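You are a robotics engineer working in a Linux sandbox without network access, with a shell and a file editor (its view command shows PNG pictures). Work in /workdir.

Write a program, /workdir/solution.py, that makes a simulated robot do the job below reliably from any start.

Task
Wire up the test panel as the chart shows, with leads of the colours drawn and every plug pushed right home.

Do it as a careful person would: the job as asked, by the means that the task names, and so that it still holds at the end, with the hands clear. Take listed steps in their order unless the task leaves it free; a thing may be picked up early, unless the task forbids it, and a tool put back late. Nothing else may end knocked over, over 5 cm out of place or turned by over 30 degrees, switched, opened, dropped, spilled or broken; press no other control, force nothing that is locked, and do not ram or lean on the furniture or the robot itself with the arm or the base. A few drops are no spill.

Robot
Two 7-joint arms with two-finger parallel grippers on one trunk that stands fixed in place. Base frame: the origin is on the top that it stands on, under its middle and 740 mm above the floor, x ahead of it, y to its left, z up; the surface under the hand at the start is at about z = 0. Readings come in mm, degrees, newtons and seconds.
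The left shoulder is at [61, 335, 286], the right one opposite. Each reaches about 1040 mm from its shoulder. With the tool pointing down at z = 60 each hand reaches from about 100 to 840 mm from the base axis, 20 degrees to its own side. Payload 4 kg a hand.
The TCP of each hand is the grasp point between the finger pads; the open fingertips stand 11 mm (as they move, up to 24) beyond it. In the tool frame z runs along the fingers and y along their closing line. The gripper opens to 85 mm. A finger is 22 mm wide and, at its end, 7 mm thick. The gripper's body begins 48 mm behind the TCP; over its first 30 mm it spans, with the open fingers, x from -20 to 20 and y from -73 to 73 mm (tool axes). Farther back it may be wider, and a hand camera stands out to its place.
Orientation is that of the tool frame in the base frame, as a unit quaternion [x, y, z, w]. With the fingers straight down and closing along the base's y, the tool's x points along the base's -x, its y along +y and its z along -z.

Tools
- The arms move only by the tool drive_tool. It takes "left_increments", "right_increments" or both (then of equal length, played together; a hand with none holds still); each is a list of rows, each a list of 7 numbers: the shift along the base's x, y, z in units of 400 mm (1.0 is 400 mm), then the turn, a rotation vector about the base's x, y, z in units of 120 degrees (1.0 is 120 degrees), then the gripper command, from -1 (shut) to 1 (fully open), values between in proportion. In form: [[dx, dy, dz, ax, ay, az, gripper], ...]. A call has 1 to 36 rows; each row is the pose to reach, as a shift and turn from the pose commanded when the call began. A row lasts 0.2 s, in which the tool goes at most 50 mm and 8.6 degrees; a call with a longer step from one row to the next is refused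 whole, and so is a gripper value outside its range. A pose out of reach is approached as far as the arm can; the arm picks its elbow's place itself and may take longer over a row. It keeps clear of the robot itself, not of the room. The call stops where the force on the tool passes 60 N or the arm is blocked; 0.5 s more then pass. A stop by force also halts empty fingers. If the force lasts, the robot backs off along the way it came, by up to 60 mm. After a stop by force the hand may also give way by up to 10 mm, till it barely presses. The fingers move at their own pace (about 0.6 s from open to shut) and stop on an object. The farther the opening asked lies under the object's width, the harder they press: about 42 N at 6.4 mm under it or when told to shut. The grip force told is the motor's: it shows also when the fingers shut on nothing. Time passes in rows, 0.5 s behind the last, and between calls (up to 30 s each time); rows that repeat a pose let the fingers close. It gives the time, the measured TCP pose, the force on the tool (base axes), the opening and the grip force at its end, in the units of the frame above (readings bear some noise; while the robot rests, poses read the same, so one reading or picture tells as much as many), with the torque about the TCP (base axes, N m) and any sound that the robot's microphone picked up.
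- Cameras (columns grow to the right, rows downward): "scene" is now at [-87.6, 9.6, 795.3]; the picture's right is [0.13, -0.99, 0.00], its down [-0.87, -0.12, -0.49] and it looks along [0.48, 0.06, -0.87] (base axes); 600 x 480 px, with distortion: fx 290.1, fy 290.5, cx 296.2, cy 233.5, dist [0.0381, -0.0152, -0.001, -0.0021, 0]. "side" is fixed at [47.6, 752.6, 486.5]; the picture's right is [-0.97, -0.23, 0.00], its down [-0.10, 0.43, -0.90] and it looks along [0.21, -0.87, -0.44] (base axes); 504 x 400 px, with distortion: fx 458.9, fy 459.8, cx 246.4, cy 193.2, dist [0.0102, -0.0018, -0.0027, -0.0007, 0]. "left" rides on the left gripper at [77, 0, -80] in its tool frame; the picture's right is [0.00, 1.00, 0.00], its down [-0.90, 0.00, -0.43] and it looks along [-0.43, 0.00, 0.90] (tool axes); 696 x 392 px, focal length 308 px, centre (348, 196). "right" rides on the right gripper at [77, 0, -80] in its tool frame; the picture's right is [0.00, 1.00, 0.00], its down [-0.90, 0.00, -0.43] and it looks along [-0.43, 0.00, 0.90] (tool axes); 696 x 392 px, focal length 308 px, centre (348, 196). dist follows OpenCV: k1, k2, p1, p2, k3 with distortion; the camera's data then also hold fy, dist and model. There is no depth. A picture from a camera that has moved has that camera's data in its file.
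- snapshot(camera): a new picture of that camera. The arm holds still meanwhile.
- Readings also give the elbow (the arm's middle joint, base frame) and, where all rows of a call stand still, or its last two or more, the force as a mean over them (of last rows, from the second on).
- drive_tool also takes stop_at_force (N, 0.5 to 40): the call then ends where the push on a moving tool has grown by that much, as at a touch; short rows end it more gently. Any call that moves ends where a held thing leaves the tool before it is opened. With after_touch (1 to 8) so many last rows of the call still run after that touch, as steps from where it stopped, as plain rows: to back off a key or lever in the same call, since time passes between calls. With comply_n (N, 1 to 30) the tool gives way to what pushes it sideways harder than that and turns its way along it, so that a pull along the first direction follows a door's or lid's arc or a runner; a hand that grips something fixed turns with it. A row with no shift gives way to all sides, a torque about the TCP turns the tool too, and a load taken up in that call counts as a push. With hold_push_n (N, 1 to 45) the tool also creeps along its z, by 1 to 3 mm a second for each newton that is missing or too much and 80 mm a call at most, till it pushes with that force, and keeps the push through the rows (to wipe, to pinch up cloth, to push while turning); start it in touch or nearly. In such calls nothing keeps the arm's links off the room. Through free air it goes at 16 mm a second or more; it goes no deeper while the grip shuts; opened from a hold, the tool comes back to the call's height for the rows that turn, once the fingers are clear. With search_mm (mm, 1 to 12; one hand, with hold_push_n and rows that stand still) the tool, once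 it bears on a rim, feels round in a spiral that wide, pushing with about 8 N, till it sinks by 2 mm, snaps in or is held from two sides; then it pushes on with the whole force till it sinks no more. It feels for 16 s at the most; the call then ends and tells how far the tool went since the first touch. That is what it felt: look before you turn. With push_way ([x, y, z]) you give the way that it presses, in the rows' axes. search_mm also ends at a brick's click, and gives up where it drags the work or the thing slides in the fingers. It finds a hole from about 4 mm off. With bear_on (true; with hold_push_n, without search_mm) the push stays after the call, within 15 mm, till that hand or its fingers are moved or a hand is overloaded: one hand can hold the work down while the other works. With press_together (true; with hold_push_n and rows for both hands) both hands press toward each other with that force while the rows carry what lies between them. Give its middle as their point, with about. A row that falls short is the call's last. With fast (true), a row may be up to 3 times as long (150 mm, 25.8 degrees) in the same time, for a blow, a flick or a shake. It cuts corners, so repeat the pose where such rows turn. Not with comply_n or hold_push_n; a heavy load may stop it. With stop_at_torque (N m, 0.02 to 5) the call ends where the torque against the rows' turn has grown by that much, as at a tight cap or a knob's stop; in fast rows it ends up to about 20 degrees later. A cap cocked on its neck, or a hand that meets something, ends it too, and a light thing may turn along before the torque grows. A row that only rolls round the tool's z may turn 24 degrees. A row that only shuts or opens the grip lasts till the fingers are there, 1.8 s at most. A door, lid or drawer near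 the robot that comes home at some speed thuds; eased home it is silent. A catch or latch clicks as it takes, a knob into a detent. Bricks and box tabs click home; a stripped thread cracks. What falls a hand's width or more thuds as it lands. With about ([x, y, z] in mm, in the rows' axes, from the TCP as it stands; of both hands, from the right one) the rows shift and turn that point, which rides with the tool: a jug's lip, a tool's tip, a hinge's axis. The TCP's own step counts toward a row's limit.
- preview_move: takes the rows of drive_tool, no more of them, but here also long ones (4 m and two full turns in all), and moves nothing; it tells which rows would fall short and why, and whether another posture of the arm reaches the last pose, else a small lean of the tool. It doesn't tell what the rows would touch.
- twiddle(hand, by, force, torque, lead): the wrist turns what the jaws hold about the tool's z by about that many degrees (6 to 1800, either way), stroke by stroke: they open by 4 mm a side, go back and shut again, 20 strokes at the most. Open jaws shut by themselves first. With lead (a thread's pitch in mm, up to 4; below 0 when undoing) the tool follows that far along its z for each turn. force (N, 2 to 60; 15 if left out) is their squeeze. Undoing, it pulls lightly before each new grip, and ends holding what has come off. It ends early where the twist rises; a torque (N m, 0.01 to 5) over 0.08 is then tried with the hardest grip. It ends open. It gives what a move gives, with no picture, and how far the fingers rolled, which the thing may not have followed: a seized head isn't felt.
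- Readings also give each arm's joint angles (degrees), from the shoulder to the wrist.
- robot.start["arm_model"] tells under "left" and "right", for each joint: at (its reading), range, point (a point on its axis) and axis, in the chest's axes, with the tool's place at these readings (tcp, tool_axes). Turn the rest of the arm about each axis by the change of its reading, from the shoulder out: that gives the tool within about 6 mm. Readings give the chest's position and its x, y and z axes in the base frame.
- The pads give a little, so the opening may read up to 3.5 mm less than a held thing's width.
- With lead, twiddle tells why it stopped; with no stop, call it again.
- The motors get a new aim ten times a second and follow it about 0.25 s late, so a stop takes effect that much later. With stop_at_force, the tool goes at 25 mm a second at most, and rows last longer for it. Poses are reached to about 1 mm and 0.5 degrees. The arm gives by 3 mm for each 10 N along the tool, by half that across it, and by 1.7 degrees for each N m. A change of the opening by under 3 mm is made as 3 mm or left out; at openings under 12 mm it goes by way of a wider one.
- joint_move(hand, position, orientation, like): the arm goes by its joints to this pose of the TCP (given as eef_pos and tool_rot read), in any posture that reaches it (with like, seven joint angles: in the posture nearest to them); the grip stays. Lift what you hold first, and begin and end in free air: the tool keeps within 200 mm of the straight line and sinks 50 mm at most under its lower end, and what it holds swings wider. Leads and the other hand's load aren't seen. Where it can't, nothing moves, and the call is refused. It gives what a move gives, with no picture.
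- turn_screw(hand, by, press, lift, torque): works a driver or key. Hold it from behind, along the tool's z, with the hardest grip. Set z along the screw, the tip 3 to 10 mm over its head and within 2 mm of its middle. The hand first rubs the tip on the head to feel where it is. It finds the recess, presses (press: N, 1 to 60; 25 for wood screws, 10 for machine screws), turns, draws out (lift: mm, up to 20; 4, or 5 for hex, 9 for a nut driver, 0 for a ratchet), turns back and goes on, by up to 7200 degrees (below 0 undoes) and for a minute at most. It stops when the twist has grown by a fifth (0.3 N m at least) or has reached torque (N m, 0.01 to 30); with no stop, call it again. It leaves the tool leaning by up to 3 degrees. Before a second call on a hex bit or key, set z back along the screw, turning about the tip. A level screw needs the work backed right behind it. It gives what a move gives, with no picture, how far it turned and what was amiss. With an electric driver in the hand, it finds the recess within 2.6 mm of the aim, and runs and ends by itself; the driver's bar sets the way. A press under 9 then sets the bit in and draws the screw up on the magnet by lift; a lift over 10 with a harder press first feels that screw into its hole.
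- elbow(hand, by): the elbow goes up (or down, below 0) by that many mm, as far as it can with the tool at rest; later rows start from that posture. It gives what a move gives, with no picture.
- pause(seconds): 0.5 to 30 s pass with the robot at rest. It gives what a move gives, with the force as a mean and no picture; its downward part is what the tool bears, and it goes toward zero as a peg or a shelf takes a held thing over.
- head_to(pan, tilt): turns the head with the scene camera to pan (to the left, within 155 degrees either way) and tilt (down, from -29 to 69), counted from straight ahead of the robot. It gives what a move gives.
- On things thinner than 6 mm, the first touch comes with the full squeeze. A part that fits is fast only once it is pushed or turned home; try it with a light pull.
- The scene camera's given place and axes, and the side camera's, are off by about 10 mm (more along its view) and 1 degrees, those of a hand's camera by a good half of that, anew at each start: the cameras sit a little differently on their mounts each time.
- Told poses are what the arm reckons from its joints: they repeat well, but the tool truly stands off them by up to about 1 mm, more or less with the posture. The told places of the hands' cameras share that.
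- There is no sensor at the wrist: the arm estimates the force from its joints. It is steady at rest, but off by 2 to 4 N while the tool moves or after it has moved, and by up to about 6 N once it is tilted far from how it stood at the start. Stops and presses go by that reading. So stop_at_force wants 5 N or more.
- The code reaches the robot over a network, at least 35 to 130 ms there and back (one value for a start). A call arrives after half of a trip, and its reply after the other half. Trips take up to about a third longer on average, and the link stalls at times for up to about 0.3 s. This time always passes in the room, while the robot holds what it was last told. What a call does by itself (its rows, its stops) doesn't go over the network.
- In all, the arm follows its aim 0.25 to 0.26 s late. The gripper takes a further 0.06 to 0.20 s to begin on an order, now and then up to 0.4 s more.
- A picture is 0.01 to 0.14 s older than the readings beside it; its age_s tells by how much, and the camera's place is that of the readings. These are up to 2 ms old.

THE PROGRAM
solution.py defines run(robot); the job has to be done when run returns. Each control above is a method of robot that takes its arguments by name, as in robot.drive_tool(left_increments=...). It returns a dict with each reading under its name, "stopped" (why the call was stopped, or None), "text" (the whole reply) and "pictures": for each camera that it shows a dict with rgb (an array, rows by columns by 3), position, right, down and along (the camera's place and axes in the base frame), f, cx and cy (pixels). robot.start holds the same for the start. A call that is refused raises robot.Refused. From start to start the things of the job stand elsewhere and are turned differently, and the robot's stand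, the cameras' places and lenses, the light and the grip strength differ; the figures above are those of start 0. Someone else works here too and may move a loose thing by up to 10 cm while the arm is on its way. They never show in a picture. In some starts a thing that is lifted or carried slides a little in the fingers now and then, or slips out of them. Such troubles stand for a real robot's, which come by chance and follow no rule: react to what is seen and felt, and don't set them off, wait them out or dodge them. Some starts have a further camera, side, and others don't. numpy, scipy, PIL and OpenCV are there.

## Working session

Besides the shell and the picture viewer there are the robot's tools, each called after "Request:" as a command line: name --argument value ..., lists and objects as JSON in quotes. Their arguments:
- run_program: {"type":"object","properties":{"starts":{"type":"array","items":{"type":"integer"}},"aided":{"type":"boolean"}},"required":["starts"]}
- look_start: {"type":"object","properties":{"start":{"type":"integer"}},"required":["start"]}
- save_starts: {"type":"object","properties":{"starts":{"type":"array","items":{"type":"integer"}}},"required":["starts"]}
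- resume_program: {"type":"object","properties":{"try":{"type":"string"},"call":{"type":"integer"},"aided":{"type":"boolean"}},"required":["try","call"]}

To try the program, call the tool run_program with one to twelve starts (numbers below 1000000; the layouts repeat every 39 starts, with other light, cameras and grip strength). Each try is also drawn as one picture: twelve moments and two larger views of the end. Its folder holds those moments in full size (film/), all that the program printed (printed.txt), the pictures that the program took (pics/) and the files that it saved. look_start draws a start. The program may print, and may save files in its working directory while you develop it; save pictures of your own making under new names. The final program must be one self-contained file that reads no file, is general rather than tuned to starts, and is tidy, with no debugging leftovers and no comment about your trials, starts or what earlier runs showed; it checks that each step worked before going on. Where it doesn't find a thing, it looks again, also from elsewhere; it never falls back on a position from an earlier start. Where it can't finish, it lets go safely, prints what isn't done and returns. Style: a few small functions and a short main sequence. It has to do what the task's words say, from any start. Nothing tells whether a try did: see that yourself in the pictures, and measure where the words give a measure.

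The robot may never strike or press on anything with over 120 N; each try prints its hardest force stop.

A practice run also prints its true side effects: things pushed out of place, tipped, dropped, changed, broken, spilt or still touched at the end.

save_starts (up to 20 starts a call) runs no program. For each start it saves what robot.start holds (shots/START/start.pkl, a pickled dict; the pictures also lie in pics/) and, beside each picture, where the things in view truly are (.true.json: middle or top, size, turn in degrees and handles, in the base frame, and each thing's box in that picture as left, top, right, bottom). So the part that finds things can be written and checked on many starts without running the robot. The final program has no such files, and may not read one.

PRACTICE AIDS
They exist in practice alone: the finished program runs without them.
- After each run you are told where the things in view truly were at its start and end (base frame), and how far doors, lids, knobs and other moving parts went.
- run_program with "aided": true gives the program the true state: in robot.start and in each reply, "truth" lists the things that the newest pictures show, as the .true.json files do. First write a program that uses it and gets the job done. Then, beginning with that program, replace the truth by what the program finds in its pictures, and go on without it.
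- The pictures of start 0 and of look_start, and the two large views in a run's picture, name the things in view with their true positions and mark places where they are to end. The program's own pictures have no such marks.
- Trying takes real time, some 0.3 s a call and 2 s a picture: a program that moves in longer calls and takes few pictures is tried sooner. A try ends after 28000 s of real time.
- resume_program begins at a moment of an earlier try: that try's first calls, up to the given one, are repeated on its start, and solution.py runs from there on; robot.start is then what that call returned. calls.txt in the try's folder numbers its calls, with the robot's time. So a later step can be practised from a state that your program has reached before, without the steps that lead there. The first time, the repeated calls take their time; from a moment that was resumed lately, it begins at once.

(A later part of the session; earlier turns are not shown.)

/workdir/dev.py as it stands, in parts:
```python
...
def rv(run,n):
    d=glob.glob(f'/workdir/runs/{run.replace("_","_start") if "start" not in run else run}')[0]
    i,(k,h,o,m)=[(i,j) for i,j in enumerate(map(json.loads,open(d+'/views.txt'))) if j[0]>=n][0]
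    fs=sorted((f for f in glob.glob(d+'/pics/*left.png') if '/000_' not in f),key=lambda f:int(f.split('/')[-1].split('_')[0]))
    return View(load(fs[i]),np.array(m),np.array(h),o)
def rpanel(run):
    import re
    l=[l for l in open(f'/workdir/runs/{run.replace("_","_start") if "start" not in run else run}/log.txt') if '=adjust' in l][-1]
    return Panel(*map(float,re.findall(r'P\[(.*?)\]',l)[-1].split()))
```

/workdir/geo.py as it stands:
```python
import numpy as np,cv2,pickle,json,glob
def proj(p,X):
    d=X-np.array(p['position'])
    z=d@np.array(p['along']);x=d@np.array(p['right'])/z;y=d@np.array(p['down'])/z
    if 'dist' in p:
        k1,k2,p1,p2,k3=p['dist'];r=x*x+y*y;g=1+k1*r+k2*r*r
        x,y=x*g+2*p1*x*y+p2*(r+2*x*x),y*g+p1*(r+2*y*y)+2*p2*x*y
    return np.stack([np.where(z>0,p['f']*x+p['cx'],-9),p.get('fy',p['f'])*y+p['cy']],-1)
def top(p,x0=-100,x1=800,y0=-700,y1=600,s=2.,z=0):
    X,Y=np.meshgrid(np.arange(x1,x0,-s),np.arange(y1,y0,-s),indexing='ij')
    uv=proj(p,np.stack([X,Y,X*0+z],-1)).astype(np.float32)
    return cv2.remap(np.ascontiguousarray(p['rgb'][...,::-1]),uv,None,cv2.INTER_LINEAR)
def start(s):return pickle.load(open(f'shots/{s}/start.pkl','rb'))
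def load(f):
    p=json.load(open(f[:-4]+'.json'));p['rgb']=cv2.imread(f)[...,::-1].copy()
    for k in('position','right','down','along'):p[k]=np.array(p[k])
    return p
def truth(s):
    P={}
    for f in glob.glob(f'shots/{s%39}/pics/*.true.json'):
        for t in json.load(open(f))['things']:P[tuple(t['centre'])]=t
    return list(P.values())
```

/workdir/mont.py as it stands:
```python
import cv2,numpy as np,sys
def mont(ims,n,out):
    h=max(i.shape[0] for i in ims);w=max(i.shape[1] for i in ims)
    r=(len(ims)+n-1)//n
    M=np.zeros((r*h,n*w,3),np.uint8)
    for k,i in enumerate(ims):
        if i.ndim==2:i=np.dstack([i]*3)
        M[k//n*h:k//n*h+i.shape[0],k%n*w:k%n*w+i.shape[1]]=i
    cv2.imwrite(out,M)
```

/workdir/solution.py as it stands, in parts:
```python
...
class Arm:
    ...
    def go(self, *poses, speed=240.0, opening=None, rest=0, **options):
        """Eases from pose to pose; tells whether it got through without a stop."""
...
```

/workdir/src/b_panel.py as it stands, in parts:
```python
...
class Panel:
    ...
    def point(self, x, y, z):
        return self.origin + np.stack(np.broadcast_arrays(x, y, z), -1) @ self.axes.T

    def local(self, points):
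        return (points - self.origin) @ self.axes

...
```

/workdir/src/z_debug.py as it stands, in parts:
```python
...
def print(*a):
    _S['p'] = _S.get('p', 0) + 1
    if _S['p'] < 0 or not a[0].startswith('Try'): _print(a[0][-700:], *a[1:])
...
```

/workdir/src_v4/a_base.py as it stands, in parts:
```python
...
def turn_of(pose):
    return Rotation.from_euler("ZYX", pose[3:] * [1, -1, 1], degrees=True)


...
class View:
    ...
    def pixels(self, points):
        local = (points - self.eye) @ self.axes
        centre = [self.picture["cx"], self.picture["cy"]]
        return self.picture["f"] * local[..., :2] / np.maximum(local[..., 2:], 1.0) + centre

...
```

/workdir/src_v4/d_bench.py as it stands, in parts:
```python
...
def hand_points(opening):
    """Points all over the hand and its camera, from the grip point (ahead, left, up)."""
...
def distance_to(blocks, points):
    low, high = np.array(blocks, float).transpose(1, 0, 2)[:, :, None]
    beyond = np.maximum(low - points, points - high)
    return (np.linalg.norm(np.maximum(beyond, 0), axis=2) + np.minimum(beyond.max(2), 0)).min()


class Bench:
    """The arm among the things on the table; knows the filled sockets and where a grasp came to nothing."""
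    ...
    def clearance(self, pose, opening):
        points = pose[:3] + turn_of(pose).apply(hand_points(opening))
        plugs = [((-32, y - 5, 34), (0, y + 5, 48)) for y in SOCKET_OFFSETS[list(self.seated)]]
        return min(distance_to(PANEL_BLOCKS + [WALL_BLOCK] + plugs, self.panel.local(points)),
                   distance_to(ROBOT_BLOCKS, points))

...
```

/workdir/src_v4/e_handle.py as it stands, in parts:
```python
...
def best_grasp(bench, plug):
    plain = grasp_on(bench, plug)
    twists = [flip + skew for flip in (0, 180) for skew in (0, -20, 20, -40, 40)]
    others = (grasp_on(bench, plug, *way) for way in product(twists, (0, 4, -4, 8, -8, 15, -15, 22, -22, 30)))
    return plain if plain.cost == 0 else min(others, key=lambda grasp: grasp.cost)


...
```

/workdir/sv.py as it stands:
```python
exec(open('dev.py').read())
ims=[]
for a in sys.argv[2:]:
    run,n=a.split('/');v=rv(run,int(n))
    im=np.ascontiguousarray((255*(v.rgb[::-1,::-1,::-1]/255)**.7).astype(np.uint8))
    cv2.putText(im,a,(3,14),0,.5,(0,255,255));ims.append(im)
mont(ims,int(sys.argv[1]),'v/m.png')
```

```bash
cd /workdir && grep -E 'INJECTED|!!|>plug_|>park|>pick_up|>pull_out' runs/021_start125/log.txt | cut -c1-120 | head -70
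```

```text
38 63s >park   yellow [349.6 30.6 5.6 0.0 0.0]
41 68s  >pick_up  yellow [349.6 30.6 5.6 0.0 0.0]
64 125s >park   blue [363.1 168.9 5.6 6.0 0.0]
67 130s  >pick_up  blue [363.1 168.9 5.6 6.0 0.0]
87 180s >plug_first_end  0 red
93 187s  >pick_up  red [467.3 311.4 5.6 -36.0 0.0]
103 203s   STOP INJECTED at [462.3 315.3 83.6] [1.2 0.0 1.6]
103 203s  !! trail_lead Trouble('a plug was not brought to its place: xxxxxxxxxxxxxxxxxxxxxxxxxxxxINJECTED at [462.3 315
108 212s >plug_first_end  0 red
114 219s  >pick_up  red [469.9 308.6 5.6 -36.0 0.0]
142 276s >plug_second_end  0 2 [325.4 3.4 5.6] ([315.4 -135.4 5.6 12.0 0.0] [303.4 -76.9 5.6 12.0 0.0] [469.9 308.6 5.6 
145 280s  >pick_up  red [336.4 0.3 5.6 -54.0 0.0]
174 318s >plug_first_end  1 red
180 325s  >pick_up  red [304.2 -76.9 5.6 12.0 0.0]
209 380s >plug_second_end  1 4 [325.4 -32.6 5.6] ([304.2 -76.9 5.6 12.0 0.0] [317.7 -133.9 5.6 12.0 0.0] [286.2 -139.9 5
212 383s  >pick_up  red [334.1 -39.2 5.6 -54.0 0.0]
241 420s >plug_first_end  3 black
247 428s  >pick_up  black [378.7 -134.9 5.6 -174.0 0.0]
262 466s   STOP INJECTED at [377.1 28.8 187.9] [-0.1 -0.3 0.5]
262 466s  !! trail_lead Trouble('a plug was not brought to its place: xxxxxxxxxxxxxxxxxxxxxxxxxxxxINJECTED at [377.1 28.
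267 472s >plug_first_end  3 black
273 479s  >pick_up  black [342.8 -124.4 5.6 -60.0 0.0]
302 535s >plug_second_end  3 6 [325.4 -108.6 5.6] ([342.8 -124.4 5.6 -60.0 0.0] [386.3 42.1 5.6 174.0 0.0] [399.8 31.6 5
305 538s  >pick_up  black [297.3 -128.3 5.6 -180.0 0.0]
341 594s >plug_first_end  5 yellow
347 602s  >pick_up  yellow [402.3 -349.2 5.6 -30.0 0.0]
355 614s  !! pick_up Trouble('the fingers did not close on the yellow plug')
360 625s >plug_first_end  5 yellow
366 634s  >pick_up  yellow [372.9 -399.7 5.6 -30.0 0.0]
420 724s >plug_second_end  5 8 [325.3 -184.6 5.6] ([401.2 -351.7 5.6 -30.0 0.0] [374.2 -401.2 5.6 -30.0 0.0] [372.9 -399
423 728s  >pick_up  yellow [322.2 -137.8 5.6 -90.0 0.0]
454 769s >plug_first_end  7 blue
463 784s  >pick_up  blue [614.7 335.8 5.6 -42.0 0.0]
494 851s >plug_second_end  7 10 [325.3 -260.6 5.6] ([363.2 364.8 5.6 -144.0 0.0] [615.2 334.8 5.6 -42.0 0.0] [614.7 335.
497 855s  >pick_up  blue [331.6 -258.6 5.6 -54.0 0.0]
529 896s >plug_first_end  9 yellow
538 912s  >pick_up  yellow [615.2 421.0 5.6 -6.0 0.0]
549 947s   STOP INJECTED at [363.8 14.0 369.8] [-0.4 0.5 0.1]
549 947s  !! trail_lead Trouble('a plug was not brought to its place: xxxxxxxxxxxxxxxxxxxxxxxxxxxxINJECTED at [363.8 14.
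554 952s >plug_first_end  9 yellow
560 962s  >pick_up  yellow [317.8 44.8 5.6 66.0 0.0]
569 976s  !! pick_up Trouble('the fingers did not close on the yellow plug')
574 985s >plug_first_end  9 yellow
589 1014s  >pick_up  yellow [320.4 29.1 5.6 6.0 0.0]
598 1026s  !! pick_up Trouble('no yellow plug lies where one seemed to be')
603 1034s >plug_first_end  9 yellow
627 1078s  >pick_up  yellow [287.6 -12.8 5.6 30.0 0.0]
630 1083s  !! pick_up Trouble('no yellow plug lies where one seemed to be')
635 1091s >plug_first_end  9 yellow
659 1133s  >pick_up  yellow [316.3 29.4 5.6 6.0 0.0]
668 1143s  !! pick_up Trouble('no yellow plug lies where one seemed to be')
673 1150s >plug_first_end  9 yellow
697 1193s  >pick_up  yellow [314.8 28.8 5.6 6.0 0.0]
706 1202s  !! pick_up Trouble('no yellow plug lies where one seemed to be')
711 1210s >plug_first_end  9 yellow
735 1254s  >pick_up  yellow [303.5 10.1 5.6 -108.0 0.0]
745 1273s  !! pick_up Trouble('no yellow plug lies where one seemed to be')
750 1282s >plug_first_end  9 yellow
774 1325s  >pick_up  yellow [317.8 45.7 5.6 66.0 0.0]
789 1344s  !! pick_up Trouble('the fingers did not close on the yellow plug')
794 1354s >plug_first_end  9 yellow
818 1398s  >pick_up  yellow [392.2 -30.9 5.6 168.0 0.0]
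825 1407s  !! pick_up Trouble('the hand cannot get at a yellow plug')
830 1414s >plug_first_end  9 yellow
854 1458s  >pick_up  yellow [193.2 4.7 5.6 -162.0 0.0]
858 1468s  !! pick_up Trouble('no yellow plug lies where one seemed to be')
864 1481s >plug_first_end  9 yellow
888 1525s  >pick_up  yellow [312.1 -90.7 5.6 -132.0 0.0]
894 1536s  !! pick_up Trouble('no yellow plug lies where one seemed to be')
899 1547s >plug_first_end  9 yellow
```

```bash
cd /workdir && rm -f v/m.png; python sv.py 2 021_125/563 021_125/566 021_125/592 021_125/1780; sed -n '/^560 /,/^598 /p' runs/021_start125/log.txt | cut -c1-170 | head -50; sed -n '/^347 /,/^355 /p;/^38[0-9] /,/^420 /p' runs/021_start125/log.txt | cut -c1-170 | head -40; grep -E '^(35[2-5]|56[6-9]) ' runs/021_start125/moves.txt | cut -c1-150
```

```text
560 962s  survey yel(-109 78 60 65) yel(-22 -127 -168 43)
560 962s  =roomiest  # [325.3 -336.6 0.0] # 45 -> [325.3 -336.6 5.6 -62.9 0.0]
560 962s  >pick_up  yellow [317.8 44.8 5.6 66.0 0.0]
563 968s   =fit_plug v563 yellow [313.0 29.3 5.6 66.0 0.0] (8 8 0.70 15 2) -> ([314.9 33.4 5.5 64.5 -2.7] 0.46)
563 968s   =fit_plug v563 yellow [313.0 29.3 5.6 246.0 0.0] (8 8 0.70 15 2) -> ([314.2 31.4 5.7 243.5 -0.3] 0.40)
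563 968s   =fit_plug v563 yellow [315.4 34.8 5.6 66.0 0.0] (8 8 0.70 15 2) -> ([316.6 36.2 5.8 63.7 1.8] 0.58)
563 968s   =fit_plug v563 yellow [315.4 34.8 5.6 246.0 0.0] (8 8 0.70 15 2) -> ([314.9 32.7 5.7 244.0 -0.3] 0.42)
563 968s   =fit_plug v563 yellow [317.8 40.3 5.6 66.0 0.0] (8 8 0.70 15 2) -> ([317.1 37.1 6.2 63.7 5.2] 0.68)
563 968s   =fit_plug v563 yellow [317.8 40.3 5.6 246.0 0.0] (8 8 0.70 15 2) -> ([317.2 37.0 5.8 245.4 -2.3] 0.41)
566 971s   =fit_plug v566 yellow [317.1 37.1 6.2 63.7 5.2] (4 4 0.50 8 3) -> ([317.7 38.0 6.2 63.4 2.1] 0.56)
567 973s   STOP : the force on the tool changed by as much as w [0.5 -0.8 2.8]
569 976s  !! pick_up Trouble('the fingers did not close on the yellow plug')
569 976s >let_go 
574 985s >plug_first_end  9 yellow
577 989s  survey yel(-109 79 6 67) yel(-108 91 66 61)
580 997s  survey yel(-120 73 84 42)
583 1005s  survey
586 1010s  survey yel(-111 89 66 69) yel(-105 78 6 62)
589 1014s  survey yel(-109 79 60 65) yel(-24 8 168 43) yel(-22 -126 -168 40)
589 1014s  =roomiest  # [325.3 -336.6 0.0] # 45 -> [325.3 -336.6 5.6 -62.9 0.0]
589 1014s  >pick_up  yellow [320.4 29.1 5.6 6.0 0.0]
592 1018s   =fit_plug v592 yellow [314.4 24.7 5.6 60.0 0.0] (8 8 0.70 15 2) -> ([315.8 22.1 5.6 57.7 0.5] 0.48)
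592 1018s   =fit_plug v592 yellow [314.4 24.7 5.6 240.0 0.0] (8 8 0.70 15 2) -> ([317.1 27.4 5.6 239.7 0.1] 0.35)
592 1018s   =fit_plug v592 yellow [317.4 29.9 5.6 60.0 0.0] (8 8 0.70 15 2) -> ([320.0 32.1 5.7 59.3 -1.0] 0.61)
592 1018s   =fit_plug v592 yellow [317.4 29.9 5.6 240.0 0.0] (8 8 0.70 15 2) -> ([317.3 28.0 5.7 238.8 -0.0] 0.39)
592 1018s   =fit_plug v592 yellow [320.4 35.1 5.6 60.0 0.0] (8 8 0.70 15 2) -> ([319.8 32.3 5.6 59.8 -1.1] 0.68)
592 1018s   =fit_plug v592 yellow [320.4 35.1 5.6 240.0 0.0] (8 8 0.70 15 2) -> ([319.6 31.6 5.7 240.3 -1.0] 0.40)
595 1022s   =fit_plug v595 yellow [312.4 29.5 5.6 6.0 0.0] (8 8 0.70 15 2) -> ([316.0 30.7 5.6 7.5 -1.1] 0.46)
595 1022s   =fit_plug v595 yellow [312.4 29.5 5.6 186.0 0.0] (8 8 0.70 15 2) -> ([313.0 30.0 5.8 185.4 -1.3] 0.42)
595 1022s   =fit_plug v595 yellow [318.4 30.1 5.6 6.0 0.0] (8 8 0.70 15 2) -> ([319.4 30.6 5.7 6.2 -0.4] 0.71)
595 1022s   =fit_plug v595 yellow [318.4 30.1 5.6 186.0 0.0] (8 8 0.70 15 2) -> ([315.2 30.3 5.9 184.9 -2.6] 0.41)
595 1022s   =fit_plug v595 yellow [324.3 30.8 5.6 6.0 0.0] (8 8 0.70 15 2) -> ([319.4 30.7 5.8 6.0 -0.3] 0.71)
595 1022s   =fit_plug v595 yellow [324.3 30.8 5.6 186.0 0.0] (8 8 0.70 15 2) -> ([321.1 31.1 5.8 183.6 -1.6] 0.28)
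598 1026s   =fit_plug v598 yellow [314.9 24.8 5.6 60.0 0.0] (8 8 0.70 15 2) -> ([315.7 22.1 5.6 58.3 0.9] 0.46)
347 602s  survey yel(-51 -350 -30 99) yel(-23 -299 -30 97)
347 602s  =roomiest  # [325.3 -184.6 0.0] # 45 -> [325.3 -184.6 5.6 -62.9 0.0]
347 602s  >pick_up  yellow [402.3 -349.2 5.6 -30.0 0.0]
350 608s   =fit_plug v350 yellow [393.4 -343.2 5.6 -30.0 0.0] (8 8 0.70 15 2) -> ([392.5 -342.8 5.5 -30.1 -1.1] 0.59)
350 608s   =fit_plug v350 yellow [393.4 -343.2 5.6 150.0 0.0] (8 8 0.70 15 2) -> ([393.1 -343.3 5.6 152.3 1.2] 0.65)
350 608s   =fit_plug v350 yellow [398.6 -346.2 5.6 -30.0 0.0] (8 8 0.70 15 2) -> ([402.4 -348.2 5.7 -28.1 -0.1] 0.99)
350 608s   =fit_plug v350 yellow [398.6 -346.2 5.6 150.0 0.0] (8 8 0.70 15 2) -> ([396.4 -345.0 5.7 152.2 0.0] 0.61)
350 608s   =fit_plug v350 yellow [403.8 -349.2 5.6 -30.0 0.0] (8 8 0.70 15 2) -> ([402.4 -348.2 5.8 -28.1 -0.1] 0.99)
350 608s   =fit_plug v350 yellow [403.8 -349.2 5.6 150.0 0.0] (8 8 0.70 15 2) -> ([401.0 -347.5 5.9 152.2 -4.3] 0.55)
353 611s   =fit_plug v353 yellow [402.4 -348.2 5.8 -28.1 -0.1] (4 4 0.50 8 3) -> ([402.1 -348.5 5.8 -28.1 -0.2] 0.94)
355 614s  !! pick_up Trouble('the fingers did not close on the yellow plug')
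381 676s   =fit_plug v381 yellow [5.3 0.4 -4.5 -0.2 -7.4] (0.40 1 3 0.50 6) -> ([5.4 0.2 -4.1 -0.1 -7.0] 0.61)
381 676s   =socket_shift v381 P[425.4 -49.6 -0.0] 5 -> [0.0 0.0 0.2]
383 680s  =enter_socket -> (True (yellow [5.3 0.4 -4.5 -0.2 -7.4] True))
394 692s  =push_home  -> True
398 695s   =fit_plug v398 yellow [410.4 -29.6 42.0 -0.0 0.0] (4 1 0.10 1 0.20) (front pin) -> ([410.2 -29.7 42.0 -0.4 0.0] 0.99)
398 695s  =seat_gap  5 -> 3.17
398 695s  >grip_seated  5 3.17
402 705s  =grip_seated -> (yellow [8.0 0.0 -1.0 0.0 0.0] True)
416 721s  =push_home  -> False
420 724s   =fit_plug v420 yellow [413.4 -29.6 42.0 -0.0 0.0] (4 1 0.10 1 0.20) (front pin) -> ([414.1 -30.2 42.0 -0.0 -0.0] 1.00)
352 611s [398.6 -341.5 27.3 -28.3 -0.0 -10.8] F [-0.4 -1.3 0.6] w 18.40 q 52 81 -57 21 -132 -80 -40
354 613s [396.0 -346.7 15.6 -28.3 0.3 -10.2] F [-1.3 -2.9 8.4] w 18.40 q 54 82 -57 19 -132 -80 -40
355 614s [396.1 -346.5 15.7 -28.4 0.3 -11.4] F [-3.9 2.5 10.6] w 0.00 q 52 82 -57 22 -132 -79 -41
567 973s [315.3 29.3 16.2 63.8 -0.4 -0.7] F [0.5 -0.8 2.8] w 18.40 q 29 40 -29 116 -143 -32 -148 stopped in row 4 (left hand): the force on the tool c
568 974s [314.2 31.3 16.3 64.0 -0.4 -0.2] F [-0.1 -0.6 0.7] w 23.60 q 29 40 -30 116 -144 -32 -148
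569 976s [314.2 31.2 16.7 64.0 -0.4 -0.2] F [-0.1 -0.1 0.9] w 11.60 q 29 40 -30 116 -144 -32 -148
```

View /workdir/v/m.png

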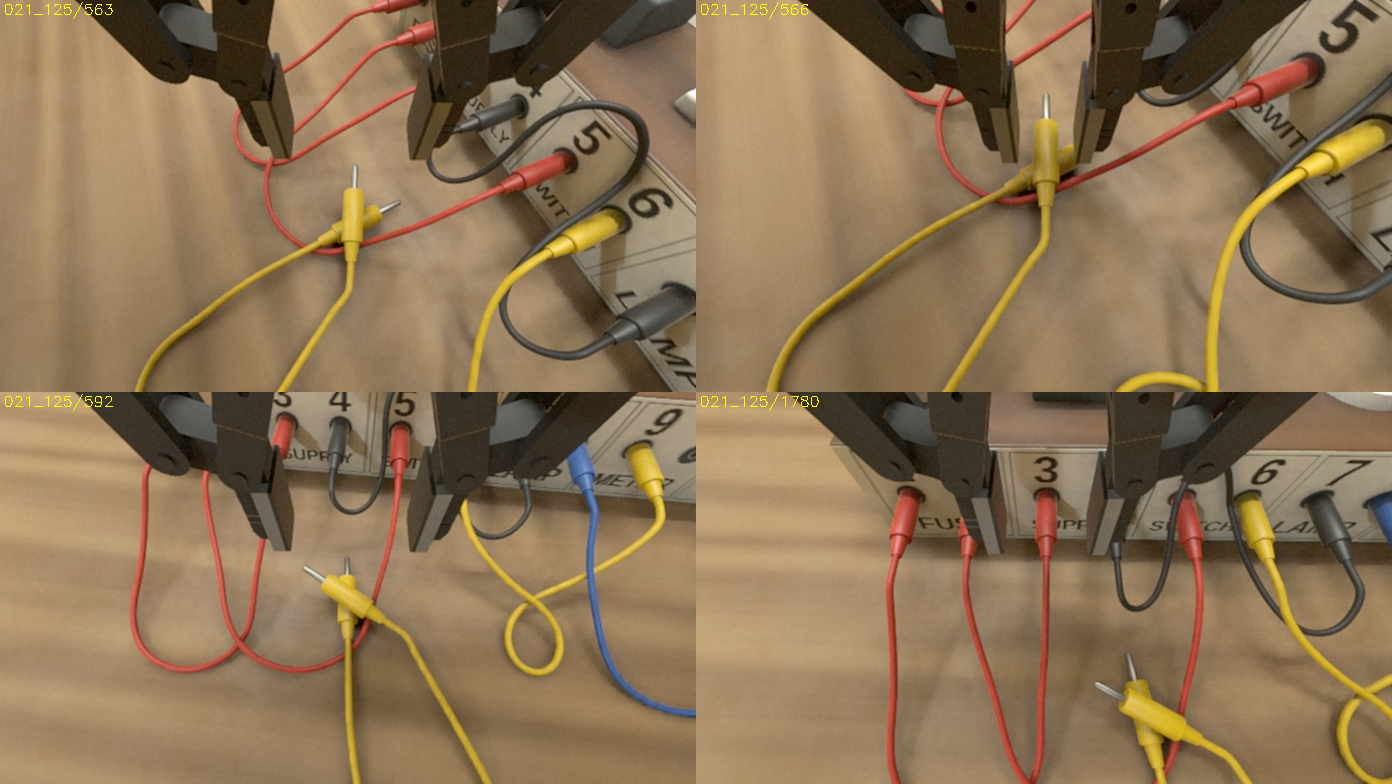

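```bash
cd /workdir && for r in 018_start86 018_start91 021_start130; do n=$(grep 'did not close' runs/$r/log.txt | head -1 | cut -d' ' -f1); echo == $r $n; grep -B3 'did not close' runs/$r/log.txt | cut -c1-150| head -4; awk -v n=$n '$1>=n-4 && $1<=n' runs/$r/moves.txt | cut -c1-130; done; python - <<'E'
from dev import *
b=Bench(None,rpanel('021_125'))
g=best_grasp(b,np.array([402.4,-348.2,5.8,-28.1,-0.1]));print(g,b.clearance(g.pose,g.opening))
E
rm -f v/m.png; python sv.py 2 021_125/353 021_125/350
```

```text
== 018_start86 281
276 474s   =fit_plug v276 yellow [401.1 -347.8 5.6 -30.0 0.0] (8 8 0.70 15 2) -> ([402.1 -348.4 5.6 -27.8 -0.7] 1.00)
276 474s   =fit_plug v276 yellow [401.1 -347.8 5.6 150.0 0.0] (8 8 0.70 15 2) -> ([400.7 -347.6 5.9 152.2 -5.2] 0.55)
279 477s   =fit_plug v279 yellow [402.1 -348.4 5.6 -27.8 -0.7] (4 4 0.50 8 3) -> ([401.9 -348.6 5.7 -28.1 -0.7] 1.00)
281 481s  !! pick_up Trouble('the fingers did not close on the yellow plug')
277 476s [397.0 -344.9 50.4 -27.6 1.7 -12.3] F [0.2 -0.4 0.9] w 18.20 q 49 78 -60 28 -129 -78 -45
278 477s [397.2 -344.7 27.8 -27.6 -0.2 -11.2] F [-0.8 -0.8 0.1] w 18.20 q 52 81 -60 20 -129 -81 -41
280 479s [396.3 -347.0 15.1 -27.7 0.2 -10.4] F [-0.4 -5.4 9.2] w 18.20 q 53 82 -60 19 -129 -81 -41
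281 481s [397.0 -346.0 15.1 -27.4 0.2 -11.3] F [-1.9 1.6 9.6] w 0.00 q 52 82 -60 22 -129 -79 -42
== 018_start91 283
278 464s   =fit_plug v278 yellow [250.2 -284.0 5.6 -60.0 0.0] (8 8 0.70 15 2) -> ([250.8 -284.5 5.8 -62.5 -0.3] 1.00)
278 464s   =fit_plug v278 yellow [250.2 -284.0 5.6 120.0 0.0] (8 8 0.70 15 2) -> ([250.5 -283.8 5.5 117.6 1.1] 0.55)
281 467s   =fit_plug v281 yellow [250.8 -284.5 5.8 -62.5 -0.3] (4 4 0.50 8 3) -> ([250.5 -284.6 5.9 -62.8 -0.2] 0.98)
283 471s  !! pick_up Trouble('the fingers did not close on the yellow plug')
279 466s [248.2 -279.4 49.8 -62.7 0.1 0.2] F [-0.1 0.5 1.9] w 24.40 q 54 68 -55 57 -128 -76 -36
280 467s [248.1 -279.4 26.7 -62.7 0.1 0.2] F [-0.8 1.3 0.3] w 24.40 q 53 70 -55 58 -127 -74 -37
282 469s [246.9 -280.4 10.7 -62.7 0.3 0.3] F [-1.6 1.0 6.2] w 24.80 q 54 71 -54 59 -126 -72 -38
283 471s [246.6 -280.5 10.6 -62.8 0.3 -0.3] F [-1.2 1.4 6.9] w 11.10 q 53 71 -54 59 -126 -72 -37
== 021_start130 273
267 467s   =fit_plug v267 black [251.4 -38.4 5.6 174.0 0.0] (8 8 0.70 15 2) -> ([251.5 -37.2 5.8 172.9 -2.0] 0.64)
270 470s   =fit_plug v270 black [252.2 -37.3 5.7 -5.1 -2.6] (4 4 0.50 8 3) -> ([252.4 -37.5 5.7 -5.0 -1.9] 0.91)
271 472s   STOP : the force on the tool changed by as much as w [2.6 -0.4 0.4]
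273 474s  !! pick_up Trouble('the fingers did not close on the black plug')
269 470s [246.0 -36.6 27.5 -5.3 0.1 -0.2] F [2.0 1.7 -0.9] w 24.40 q 34 45 -44 112 -133 -42 -101
271 472s [246.2 -38.3 15.8 -5.3 0.2 -0.3] F [2.6 -0.4 0.4] w 24.40 q 35 46 -42 112 -132 -41 -102 stopped in row 4 (left hand): the
272 472s [246.6 -36.6 17.0 -5.3 0.1 -0.2] F [1.9 0.4 -0.3] w 24.40 q 35 46 -43 112 -132 -41 -102
273 474s [246.7 -36.7 17.0 -5.3 0.1 -0.2] F [1.9 0.3 -0.3] w 0.00 q 35 46 -43 112 -132 -41 -102
Grasp(cost=np.float64(11.063155875065474), pose=array([ 397.34, -344.94,    8.33,  -28.1 ,    0.  ,  -11.06]), opening=18.0, true=True) 6.570698484871961
```

View /workdir/v/m.png

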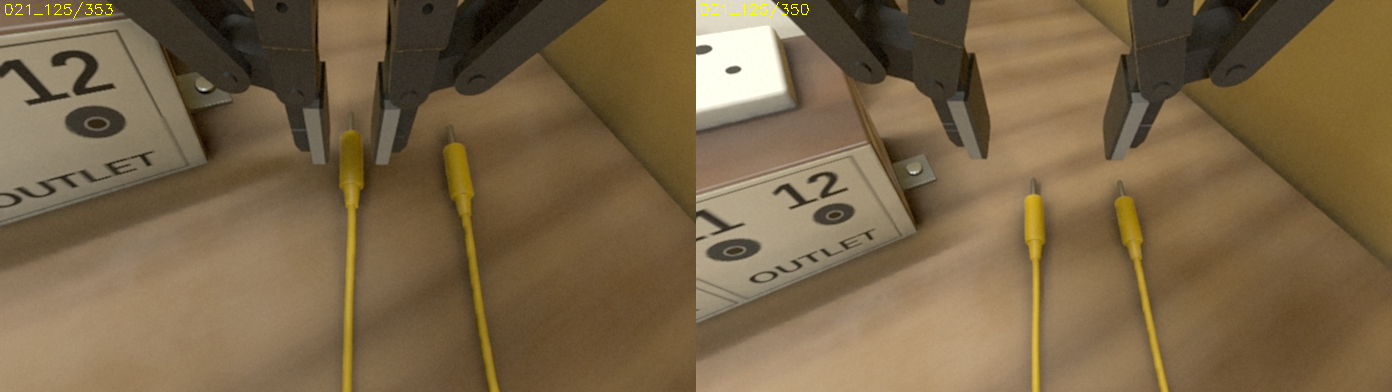

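```bash
cd /workdir && cat res.py; python res.py 021_start125 <<'E'
for c in ("left","scene"):
    robot.snapshot(camera=c)
print(arm.at, arm.force, robot.start["text"][-900:])
for k in range(3):
    arm.aim = arm.at.copy()
    arm.go(arm.aim + [0,0,-4,0,0,0], speed=20, rest=3); print(arm.at.round(1), arm.force, arm.reply["left_ft_torque"], arm.reply["left_joint angles"])
robot.snapshot(camera="left")
E
tail -22 solution.py
```

```text
import sys,json,glob,re
run,body=sys.argv[1],sys.stdin.read()
d='/workdir/runs/'+run
mount=json.loads(open(d+'/views.txt').readlines()[-1])[3]
P=re.findall(r'P\[(.*?)\]',[l for l in open(d+'/log.txt') if '=adjust' in l][-1])[-1].split()
src=''.join(open(f).read() for f in sorted(glob.glob('/workdir/src/[a-y]_*.py')))
src+=f'''
def run(robot):
    robot.start=robot.pause(seconds=0.5)
    arm=Arm(robot);arm.opening=0 if arm.width<14 else arm.width;arm.mount=np.array({mount});panel=Panel({",".join(P)});bench=Bench(arm,panel)
'''+''.join('    '+l+'\n' for l in body.split('\n'))
open('/workdir/solution.py','w').write(src+re.sub(r'_DROP = .*','_DROP = 0',open('/workdir/src/z_debug.py').read()))
            if drop:
                i = _S['rng'].integers(3, min(len(rows), 27)); k['left_increments'] = rows[:i] + [rows[i - 1][:6] + [-.5]] * 4 + [rows[i - 1]] * 4
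            r = getattr(s.r, name)(**k); _S['n'] += 1; _S['w'] = r.get('left_width', _S.get('w'))
            if drop: r = dict(r, stopped='x' * 28 + 'INJECTED at ' + _f(np.array(r['left_eef_pos'])))
            if 'left_eef_pos' in r:
                _S['t'] = r['t']; turn = Rotation.from_quat(r['left_tool_rot']) * DOWN.inv()
                extra = [l for l in r['text'].split('\n') if not l.startswith(('t:', 'left_', 'right_', 'chest', 'head pan', 'stops so')) and 'joints allow' not in l]
                with open('moves.txt', 'a') as f:
                    f.write(' '.join(map(_f, [_S['n'], '%.0fs' % r['t'], np.r_[r['left_eef_pos'] - turn.apply([0, 0, GRIP_DEPTH]), turn.as_euler('ZYX', degrees=True) * [1, -1, 1]], 'F', np.array(r['left_ft_force']), 'w', r['left_width'], 'q', *np.round(r['left_joint angles']).astype(int), *extra])) + '\n')
                if r['stopped']: _log('STOP', r['stopped'][28:75], np.array(r['left_ft_force']))
            return r
        return call
_print = print
def print(*a):
    _S['p'] = _S.get('p', 0) + 1
    if _S['p'] < 0 or not a[0].startswith('Try'): _print(a[0][-700:], *a[1:])
_run = run
def run(robot):
    t = _time.process_time(); _S['rng'] = np.random.default_rng(int(abs(sum(robot.start['left_eef_pos'])*10)) + _SEED)
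    try: _run(_Proxy(robot))
    except Exception: _log(_tb.format_exc()); print(_tb.format_exc()[-700:])
    print('end', _S['n'], _S['t'], round(_time.process_time() - t))
```

```bash
cd /workdir && python res.py 021_start125 <<'E'
robot.head_to(pan=-33, tilt=52)
for c in ("left","scene"):
    robot.snapshot(camera=c)
print("a", arm.at.round(1), arm.force, arm.reply["left_ft_torque"], arm.reply["left_elbow"])
for k in (-4,-4,12,-4,-4):
    arm.aim = arm.at.copy()
    arm.go(arm.aim + [0,0,k,0,0,0], speed=20, rest=3); print("b", arm.at.round(1), arm.force, arm.reply["left_ft_torque"], arm.reply["left_joint angles"])
E
sed -n '352,356p' runs/021_start125/calls.txt | cut -c1-100
```

```text
352 611.2 s drive_tool
353 611.3 s snapshot
354 612.9 s drive_tool
355 614.2 s drive_tool
356 616.2 s drive_tool
```

Request:
resume_program --try "021_start125" --call 354

```text
start 125: the program ran to its end; ended at 614 s after 2 calls; force stops 0; side effects: none; picture: runs/022_start125/film.png
truly, at the start (base frame, mm): red patch lead middle [370.0, 345.0, 3.0]; red banana plug middle [468.0, 312.0, 6.0], turned -125.0 degrees; red banana plug middle [434.0, 264.0, 6.0], turned -125.0 degrees; red patch lead middle [216.0, -128.0, 3.0]; red banana plug middle [305.0, -77.0, 6.0], turned -77.0 degrees; red banana plug middle [318.0, -133.0, 6.0], turned -77.0 degrees; yellow patch lead middle [301.0, -328.0, 3.0]; yellow banana plug middle [402.0, -348.0, 6.0], turned -118.0 degrees; yellow banana plug middle [375.0, -399.0, 6.0], turned -118.0 degrees; yellow patch lead middle [250.0, 6.0, 3.0]; yellow banana plug middle [350.0, 30.0, 6.0], turned -93.0 degrees; yellow banana plug middle [347.0, -28.0, 6.0], turned -93.0 degrees; blue patch lead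 middle [268.0, 132.0, 3.0]; blue banana plug middle [364.0, 169.0, 6.0], turned -85.0 degrees; blue banana plug middle [368.0, 111.0, 6.0], turned -85.0 degrees; black patch lead middle [293.0, -170.0, 3.0]
truly, at the end (base frame, mm): red patch lead middle [319.0, 120.0, 20.0]; red banana plug middle [413.0, 158.0, 42.0], turned -90.0 degrees; red banana plug middle [413.0, 82.0, 42.0], turned -90.0 degrees; red patch lead middle [320.0, 63.0, 23.0]; red banana plug middle [413.0, 122.0, 42.0], turned -90.0 degrees; red banana plug middle [413.0, 6.0, 42.0], turned -90.0 degrees; yellow patch lead middle [301.0, -328.0, 3.0]; yellow banana plug middle [402.0, -348.0, 6.0], turned -118.0 degrees; yellow banana plug middle [375.0, -399.0, 6.0], turned -118.0 degrees; yellow patch lead middle [515.0, 469.0, 20.0]; yellow banana plug middle [614.0, 421.0, 6.0], turned 82.0 degrees; yellow banana plug middle [411.0, 418.0, 6.0], turned 125.0 degrees; blue patch lead middle [497.0, 420.0, 6.0]; blue banana plug middle [616.0, 336.0, 6.0], turned -131.0 degrees; blue banana plug middle [364.0, 365.0, 6.0], turned 127.0 degrees; black patch lead middle [383.0, -23.0, 34.0]
Traceback (most recent call last):
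  File "solution.py", line 1169, in run
    try: _run(_Proxy(robot))
         ~~~~^^^^^^^^^^^^^^^
  File "solution.py", line 1082, in run
    robot.head_to(pan=-33, tilt=52)
    ~~~~~~~~~~~~~^^^^^^^^^^^^^^^^^^
  File "solution.py", line 1152, in call
    r = getattr(s.r, name)(**k); _S['n'] += 1; _S['w'] = r.get('left_width', _S.get('w'))
Refused: no such method

end 1 613.9 0
```

```bash
cd /workdir && python res.py 021_start125 <<'E'
for c in ("left","scene"):
    robot.snapshot(camera=c)
print("a", arm.at.round(1), arm.force, arm.reply["left_ft_torque"], arm.reply["left_elbow"])
for k in (-4,-4,12,-4,-4):
    arm.aim = arm.at.copy()
    arm.go(arm.aim + [0,0,k,0,0,0], speed=20, rest=3); print("b", arm.at.round(1), arm.force, arm.reply["left_ft_torque"], arm.reply["left_joint angles"])
E
```

```text
(no output)
```

Request:
resume_program --try "021_start125" --call 354

```text
start 125: the program ran to its end; ended at 623 s after 8 calls; force stops 0; side effects: none; picture: runs/023_start125/film.png
truly, at the start (base frame, mm): red patch lead middle [370.0, 345.0, 3.0]; red banana plug middle [468.0, 312.0, 6.0], turned -125.0 degrees; red banana plug middle [434.0, 264.0, 6.0], turned -125.0 degrees; red patch lead middle [216.0, -128.0, 3.0]; red banana plug middle [305.0, -77.0, 6.0], turned -77.0 degrees; red banana plug middle [318.0, -133.0, 6.0], turned -77.0 degrees; yellow patch lead middle [301.0, -328.0, 3.0]; yellow banana plug middle [402.0, -348.0, 6.0], turned -118.0 degrees; yellow banana plug middle [375.0, -399.0, 6.0], turned -118.0 degrees; yellow patch lead middle [250.0, 6.0, 3.0]; yellow banana plug middle [350.0, 30.0, 6.0], turned -93.0 degrees; yellow banana plug middle [347.0, -28.0, 6.0], turned -93.0 degrees; blue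 patch lead middle [268.0, 132.0, 3.0]; blue banana plug middle [364.0, 169.0, 6.0], turned -85.0 degrees; blue banana plug middle [368.0, 111.0, 6.0], turned -85.0 degrees; black patch lead middle [293.0, -170.0, 3.0]
truly, at the end (base frame, mm): red patch lead middle [319.0, 120.0, 20.0]; red banana plug middle [413.0, 158.0, 42.0], turned -90.0 degrees; red banana plug middle [413.0, 82.0, 42.0], turned -90.0 degrees; red patch lead middle [320.0, 63.0, 23.0]; red banana plug middle [413.0, 122.0, 42.0], turned -90.0 degrees; red banana plug middle [413.0, 6.0, 42.0], turned -90.0 degrees; yellow patch lead middle [301.0, -328.0, 3.0]; yellow banana plug middle [402.0, -348.0, 6.0], turned -118.0 degrees; yellow banana plug middle [375.0, -399.0, 6.0], turned -118.0 degrees; yellow patch lead middle [515.0, 469.0, 20.0]; yellow banana plug middle [614.0, 421.0, 6.0], turned 82.0 degrees; yellow banana plug middle [411.0, 418.0, 6.0], turned 125.0 degrees; blue patch lead middle [497.0, 420.0, 6.0]; blue banana plug middle [616.0, 336.0, 6.0], turned -131.0 degrees; blue banana plug middle [364.0, 365.0, 6.0], turned 127.0 degrees; black patch lead middle [383.0, -23.0, 34.0]
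a [ 3.956e+02 -3.461e+02  1.540e+01 -2.840e+01  2.000e-01 -1.000e+01] [-0.5 -3.9  8.2] [0.48, -0.39, 0.09] [313.0, -1.0, 348.1]
b [ 3.955e+02 -3.468e+02  1.410e+01 -2.830e+01  3.000e-01 -9.700e+00] [-1.6 -3.7 11.2] [0.67, -0.46, 0.23] [54.1, 82.4, -56.5, 17.9, -131.4, -81.0, -39.9]
b [ 394.8 -347.1   12.7  -28.4    0.4   -9.4] [-1.1 -5.1 13.7] [0.94, -0.39, 0.18] [54.4, 82.6, -56.4, 17.6, -131.3, -81.2, -39.8]
b [ 393.4 -347.4   14.7  -28.4    0.7  -10.8] [-1.2 -6.8  3.1] [0.43, -0.32, 0.01] [52.1, 81.3, -57.0, 22.8, -131.5, -78.2, -41.5]
b [ 393.7 -347.5   14.4  -28.3    0.8  -10.7] [-1.7 -5.2  7.1] [0.59, -0.41, 0.08] [52.3, 81.3, -56.9, 22.8, -131.3, -78.2, -41.8]
b [ 394.5 -347.3   13.7  -28.1    1.1  -10.2] [-2.6 -2.7 11.4] [0.71, -0.56, 0.23] [52.4, 81.3, -56.6, 22.8, -131.1, -78.1, -42.2]
end 8 622.5 0
```

```bash
cd /workdir && ls runs/023_start125/pics runs/023_start125/film; rm -f v/m.png; python - <<'E'
import cv2,glob,numpy as np
a=cv2.imread(sorted(glob.glob('runs/023_start125/pics/*left.png'))[-1])[::-1,::-1]
s=cv2.imread(sorted(glob.glob('runs/023_start125/pics/*scene.png'))[-1])
s=cv2.resize(s[150:346,330:600],None,fx=2,fy=2,interpolation=cv2.INTER_CUBIC)
cv2.imwrite('v/m.png',np.hstack([a,s]))
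E
```

```text
runs/023_start125/film:
00_611s.png
01_611s.png
02_611s.png
03_614s.png
04_614s.png
05_614s.png
06_614s.png
07_614s.png
08_614s.png
09_623s.png
10_623s.png
11_623s.png

runs/023_start125/pics:
401_left.json
401_left.png
402_scene.json
402_scene.png
```

View /workdir/v/m.png

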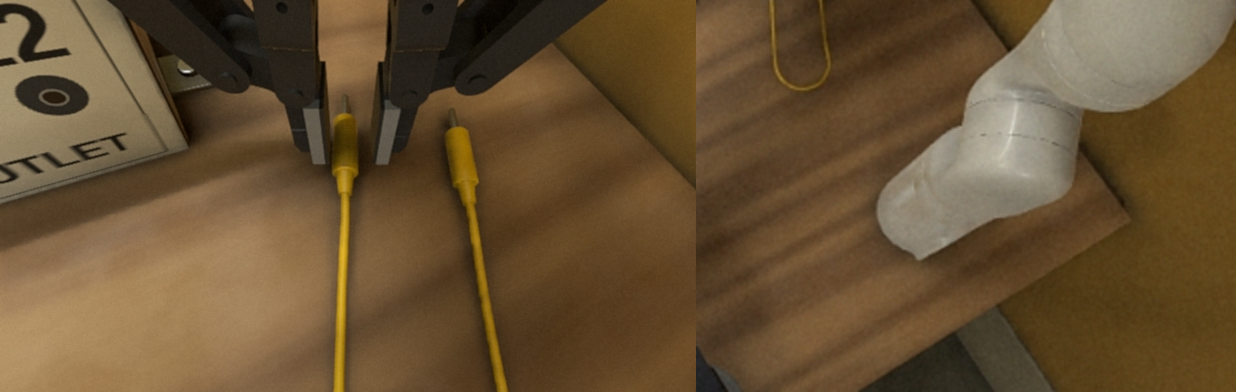

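View /workdir/runs/023_start125/film.png

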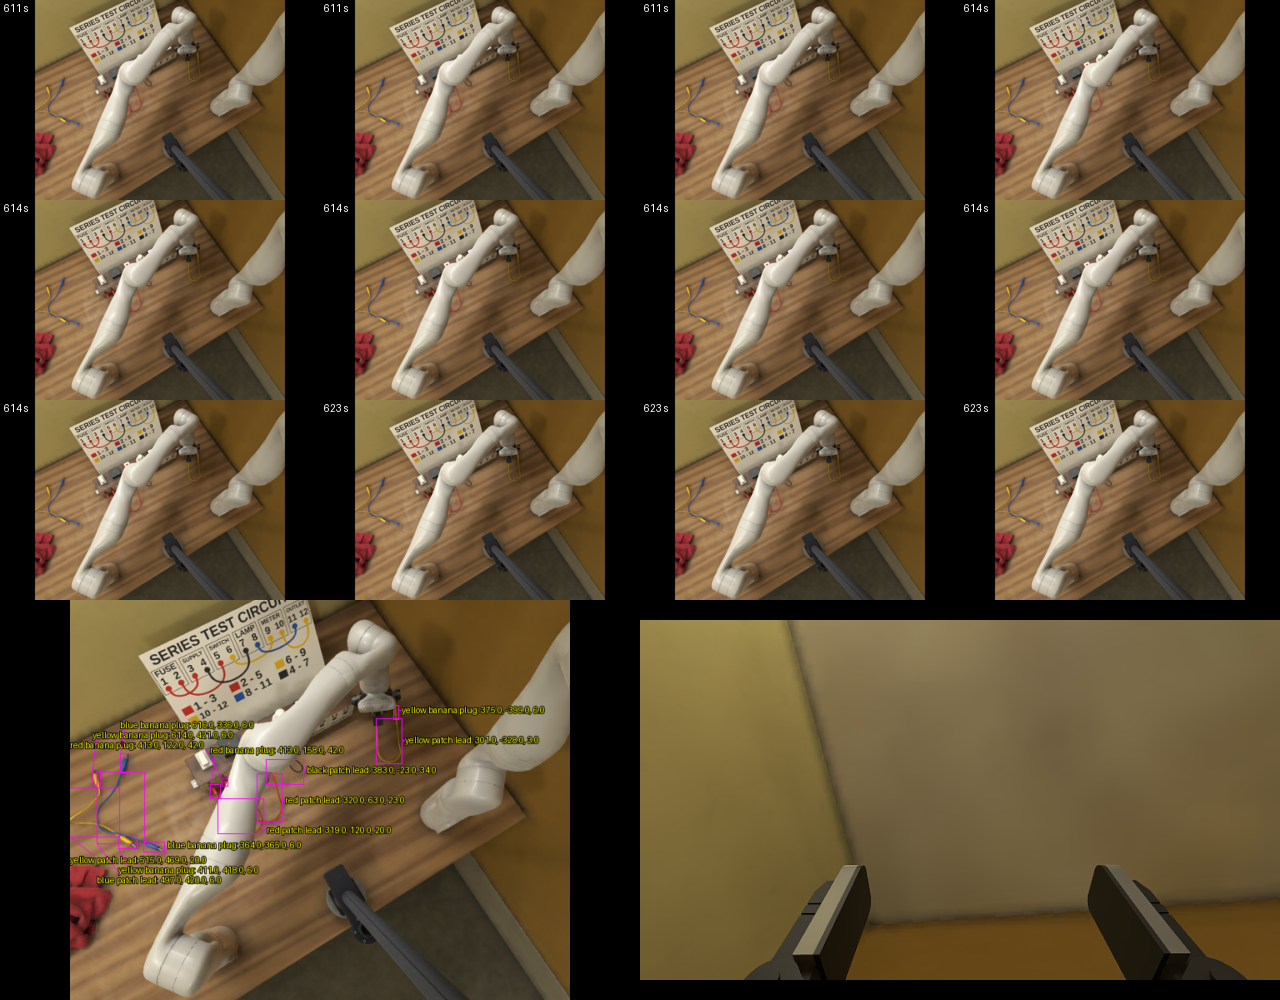

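```bash
cd /workdir && rm -f v/m.png; python - <<'E'
from dev import *
P=rpanel('021_125');ims=[]
for n in (350,353):
    v=rv('021_125',n);im=cv2.resize(v.rgb[...,::-1].astype(np.uint8),None,fx=3,fy=3,interpolation=cv2.INTER_CUBIC)
    for y,c in ((-232,(0,0,255)),(-240,(0,255,0))):
        for a,b in [((0,y,0),(0,y,72)),((0,y,72),(80,y,72)),((0,y,72),(0,-150,72)),((0,y,0),(80,y,0))]:
            cv2.line(im,*[tuple((3*v.pixels(P.point(*q))+1).round().astype(int).tolist()) for q in (a,b)],c,1)
    ims.append(im[::-1,::-1][:900,:800])
cv2.imwrite('v/m.png',np.hstack(ims))
b=Bench(None,P)
pose=np.array([396,-346,17,-28.3,0,-10.8])
pts=pose[:3]+turn_of(pose).apply(hand_points(18));L=P.local(pts)
for y in (232,236,240,244):print(y,distance_to([((0,-y,0),(80,y,72))],L))
print(turn_of(pose).inv().apply(P.point(0,np.array([-232,-240]),72)-pose[:3]))
E
```

```text
232 10.170995444771021
236 6.269572400527416
240 2.6769250705534096
244 1.7592070293007964
[[-4.65 59.08 67.26]
 [-0.85 52.16 65.94]]
```

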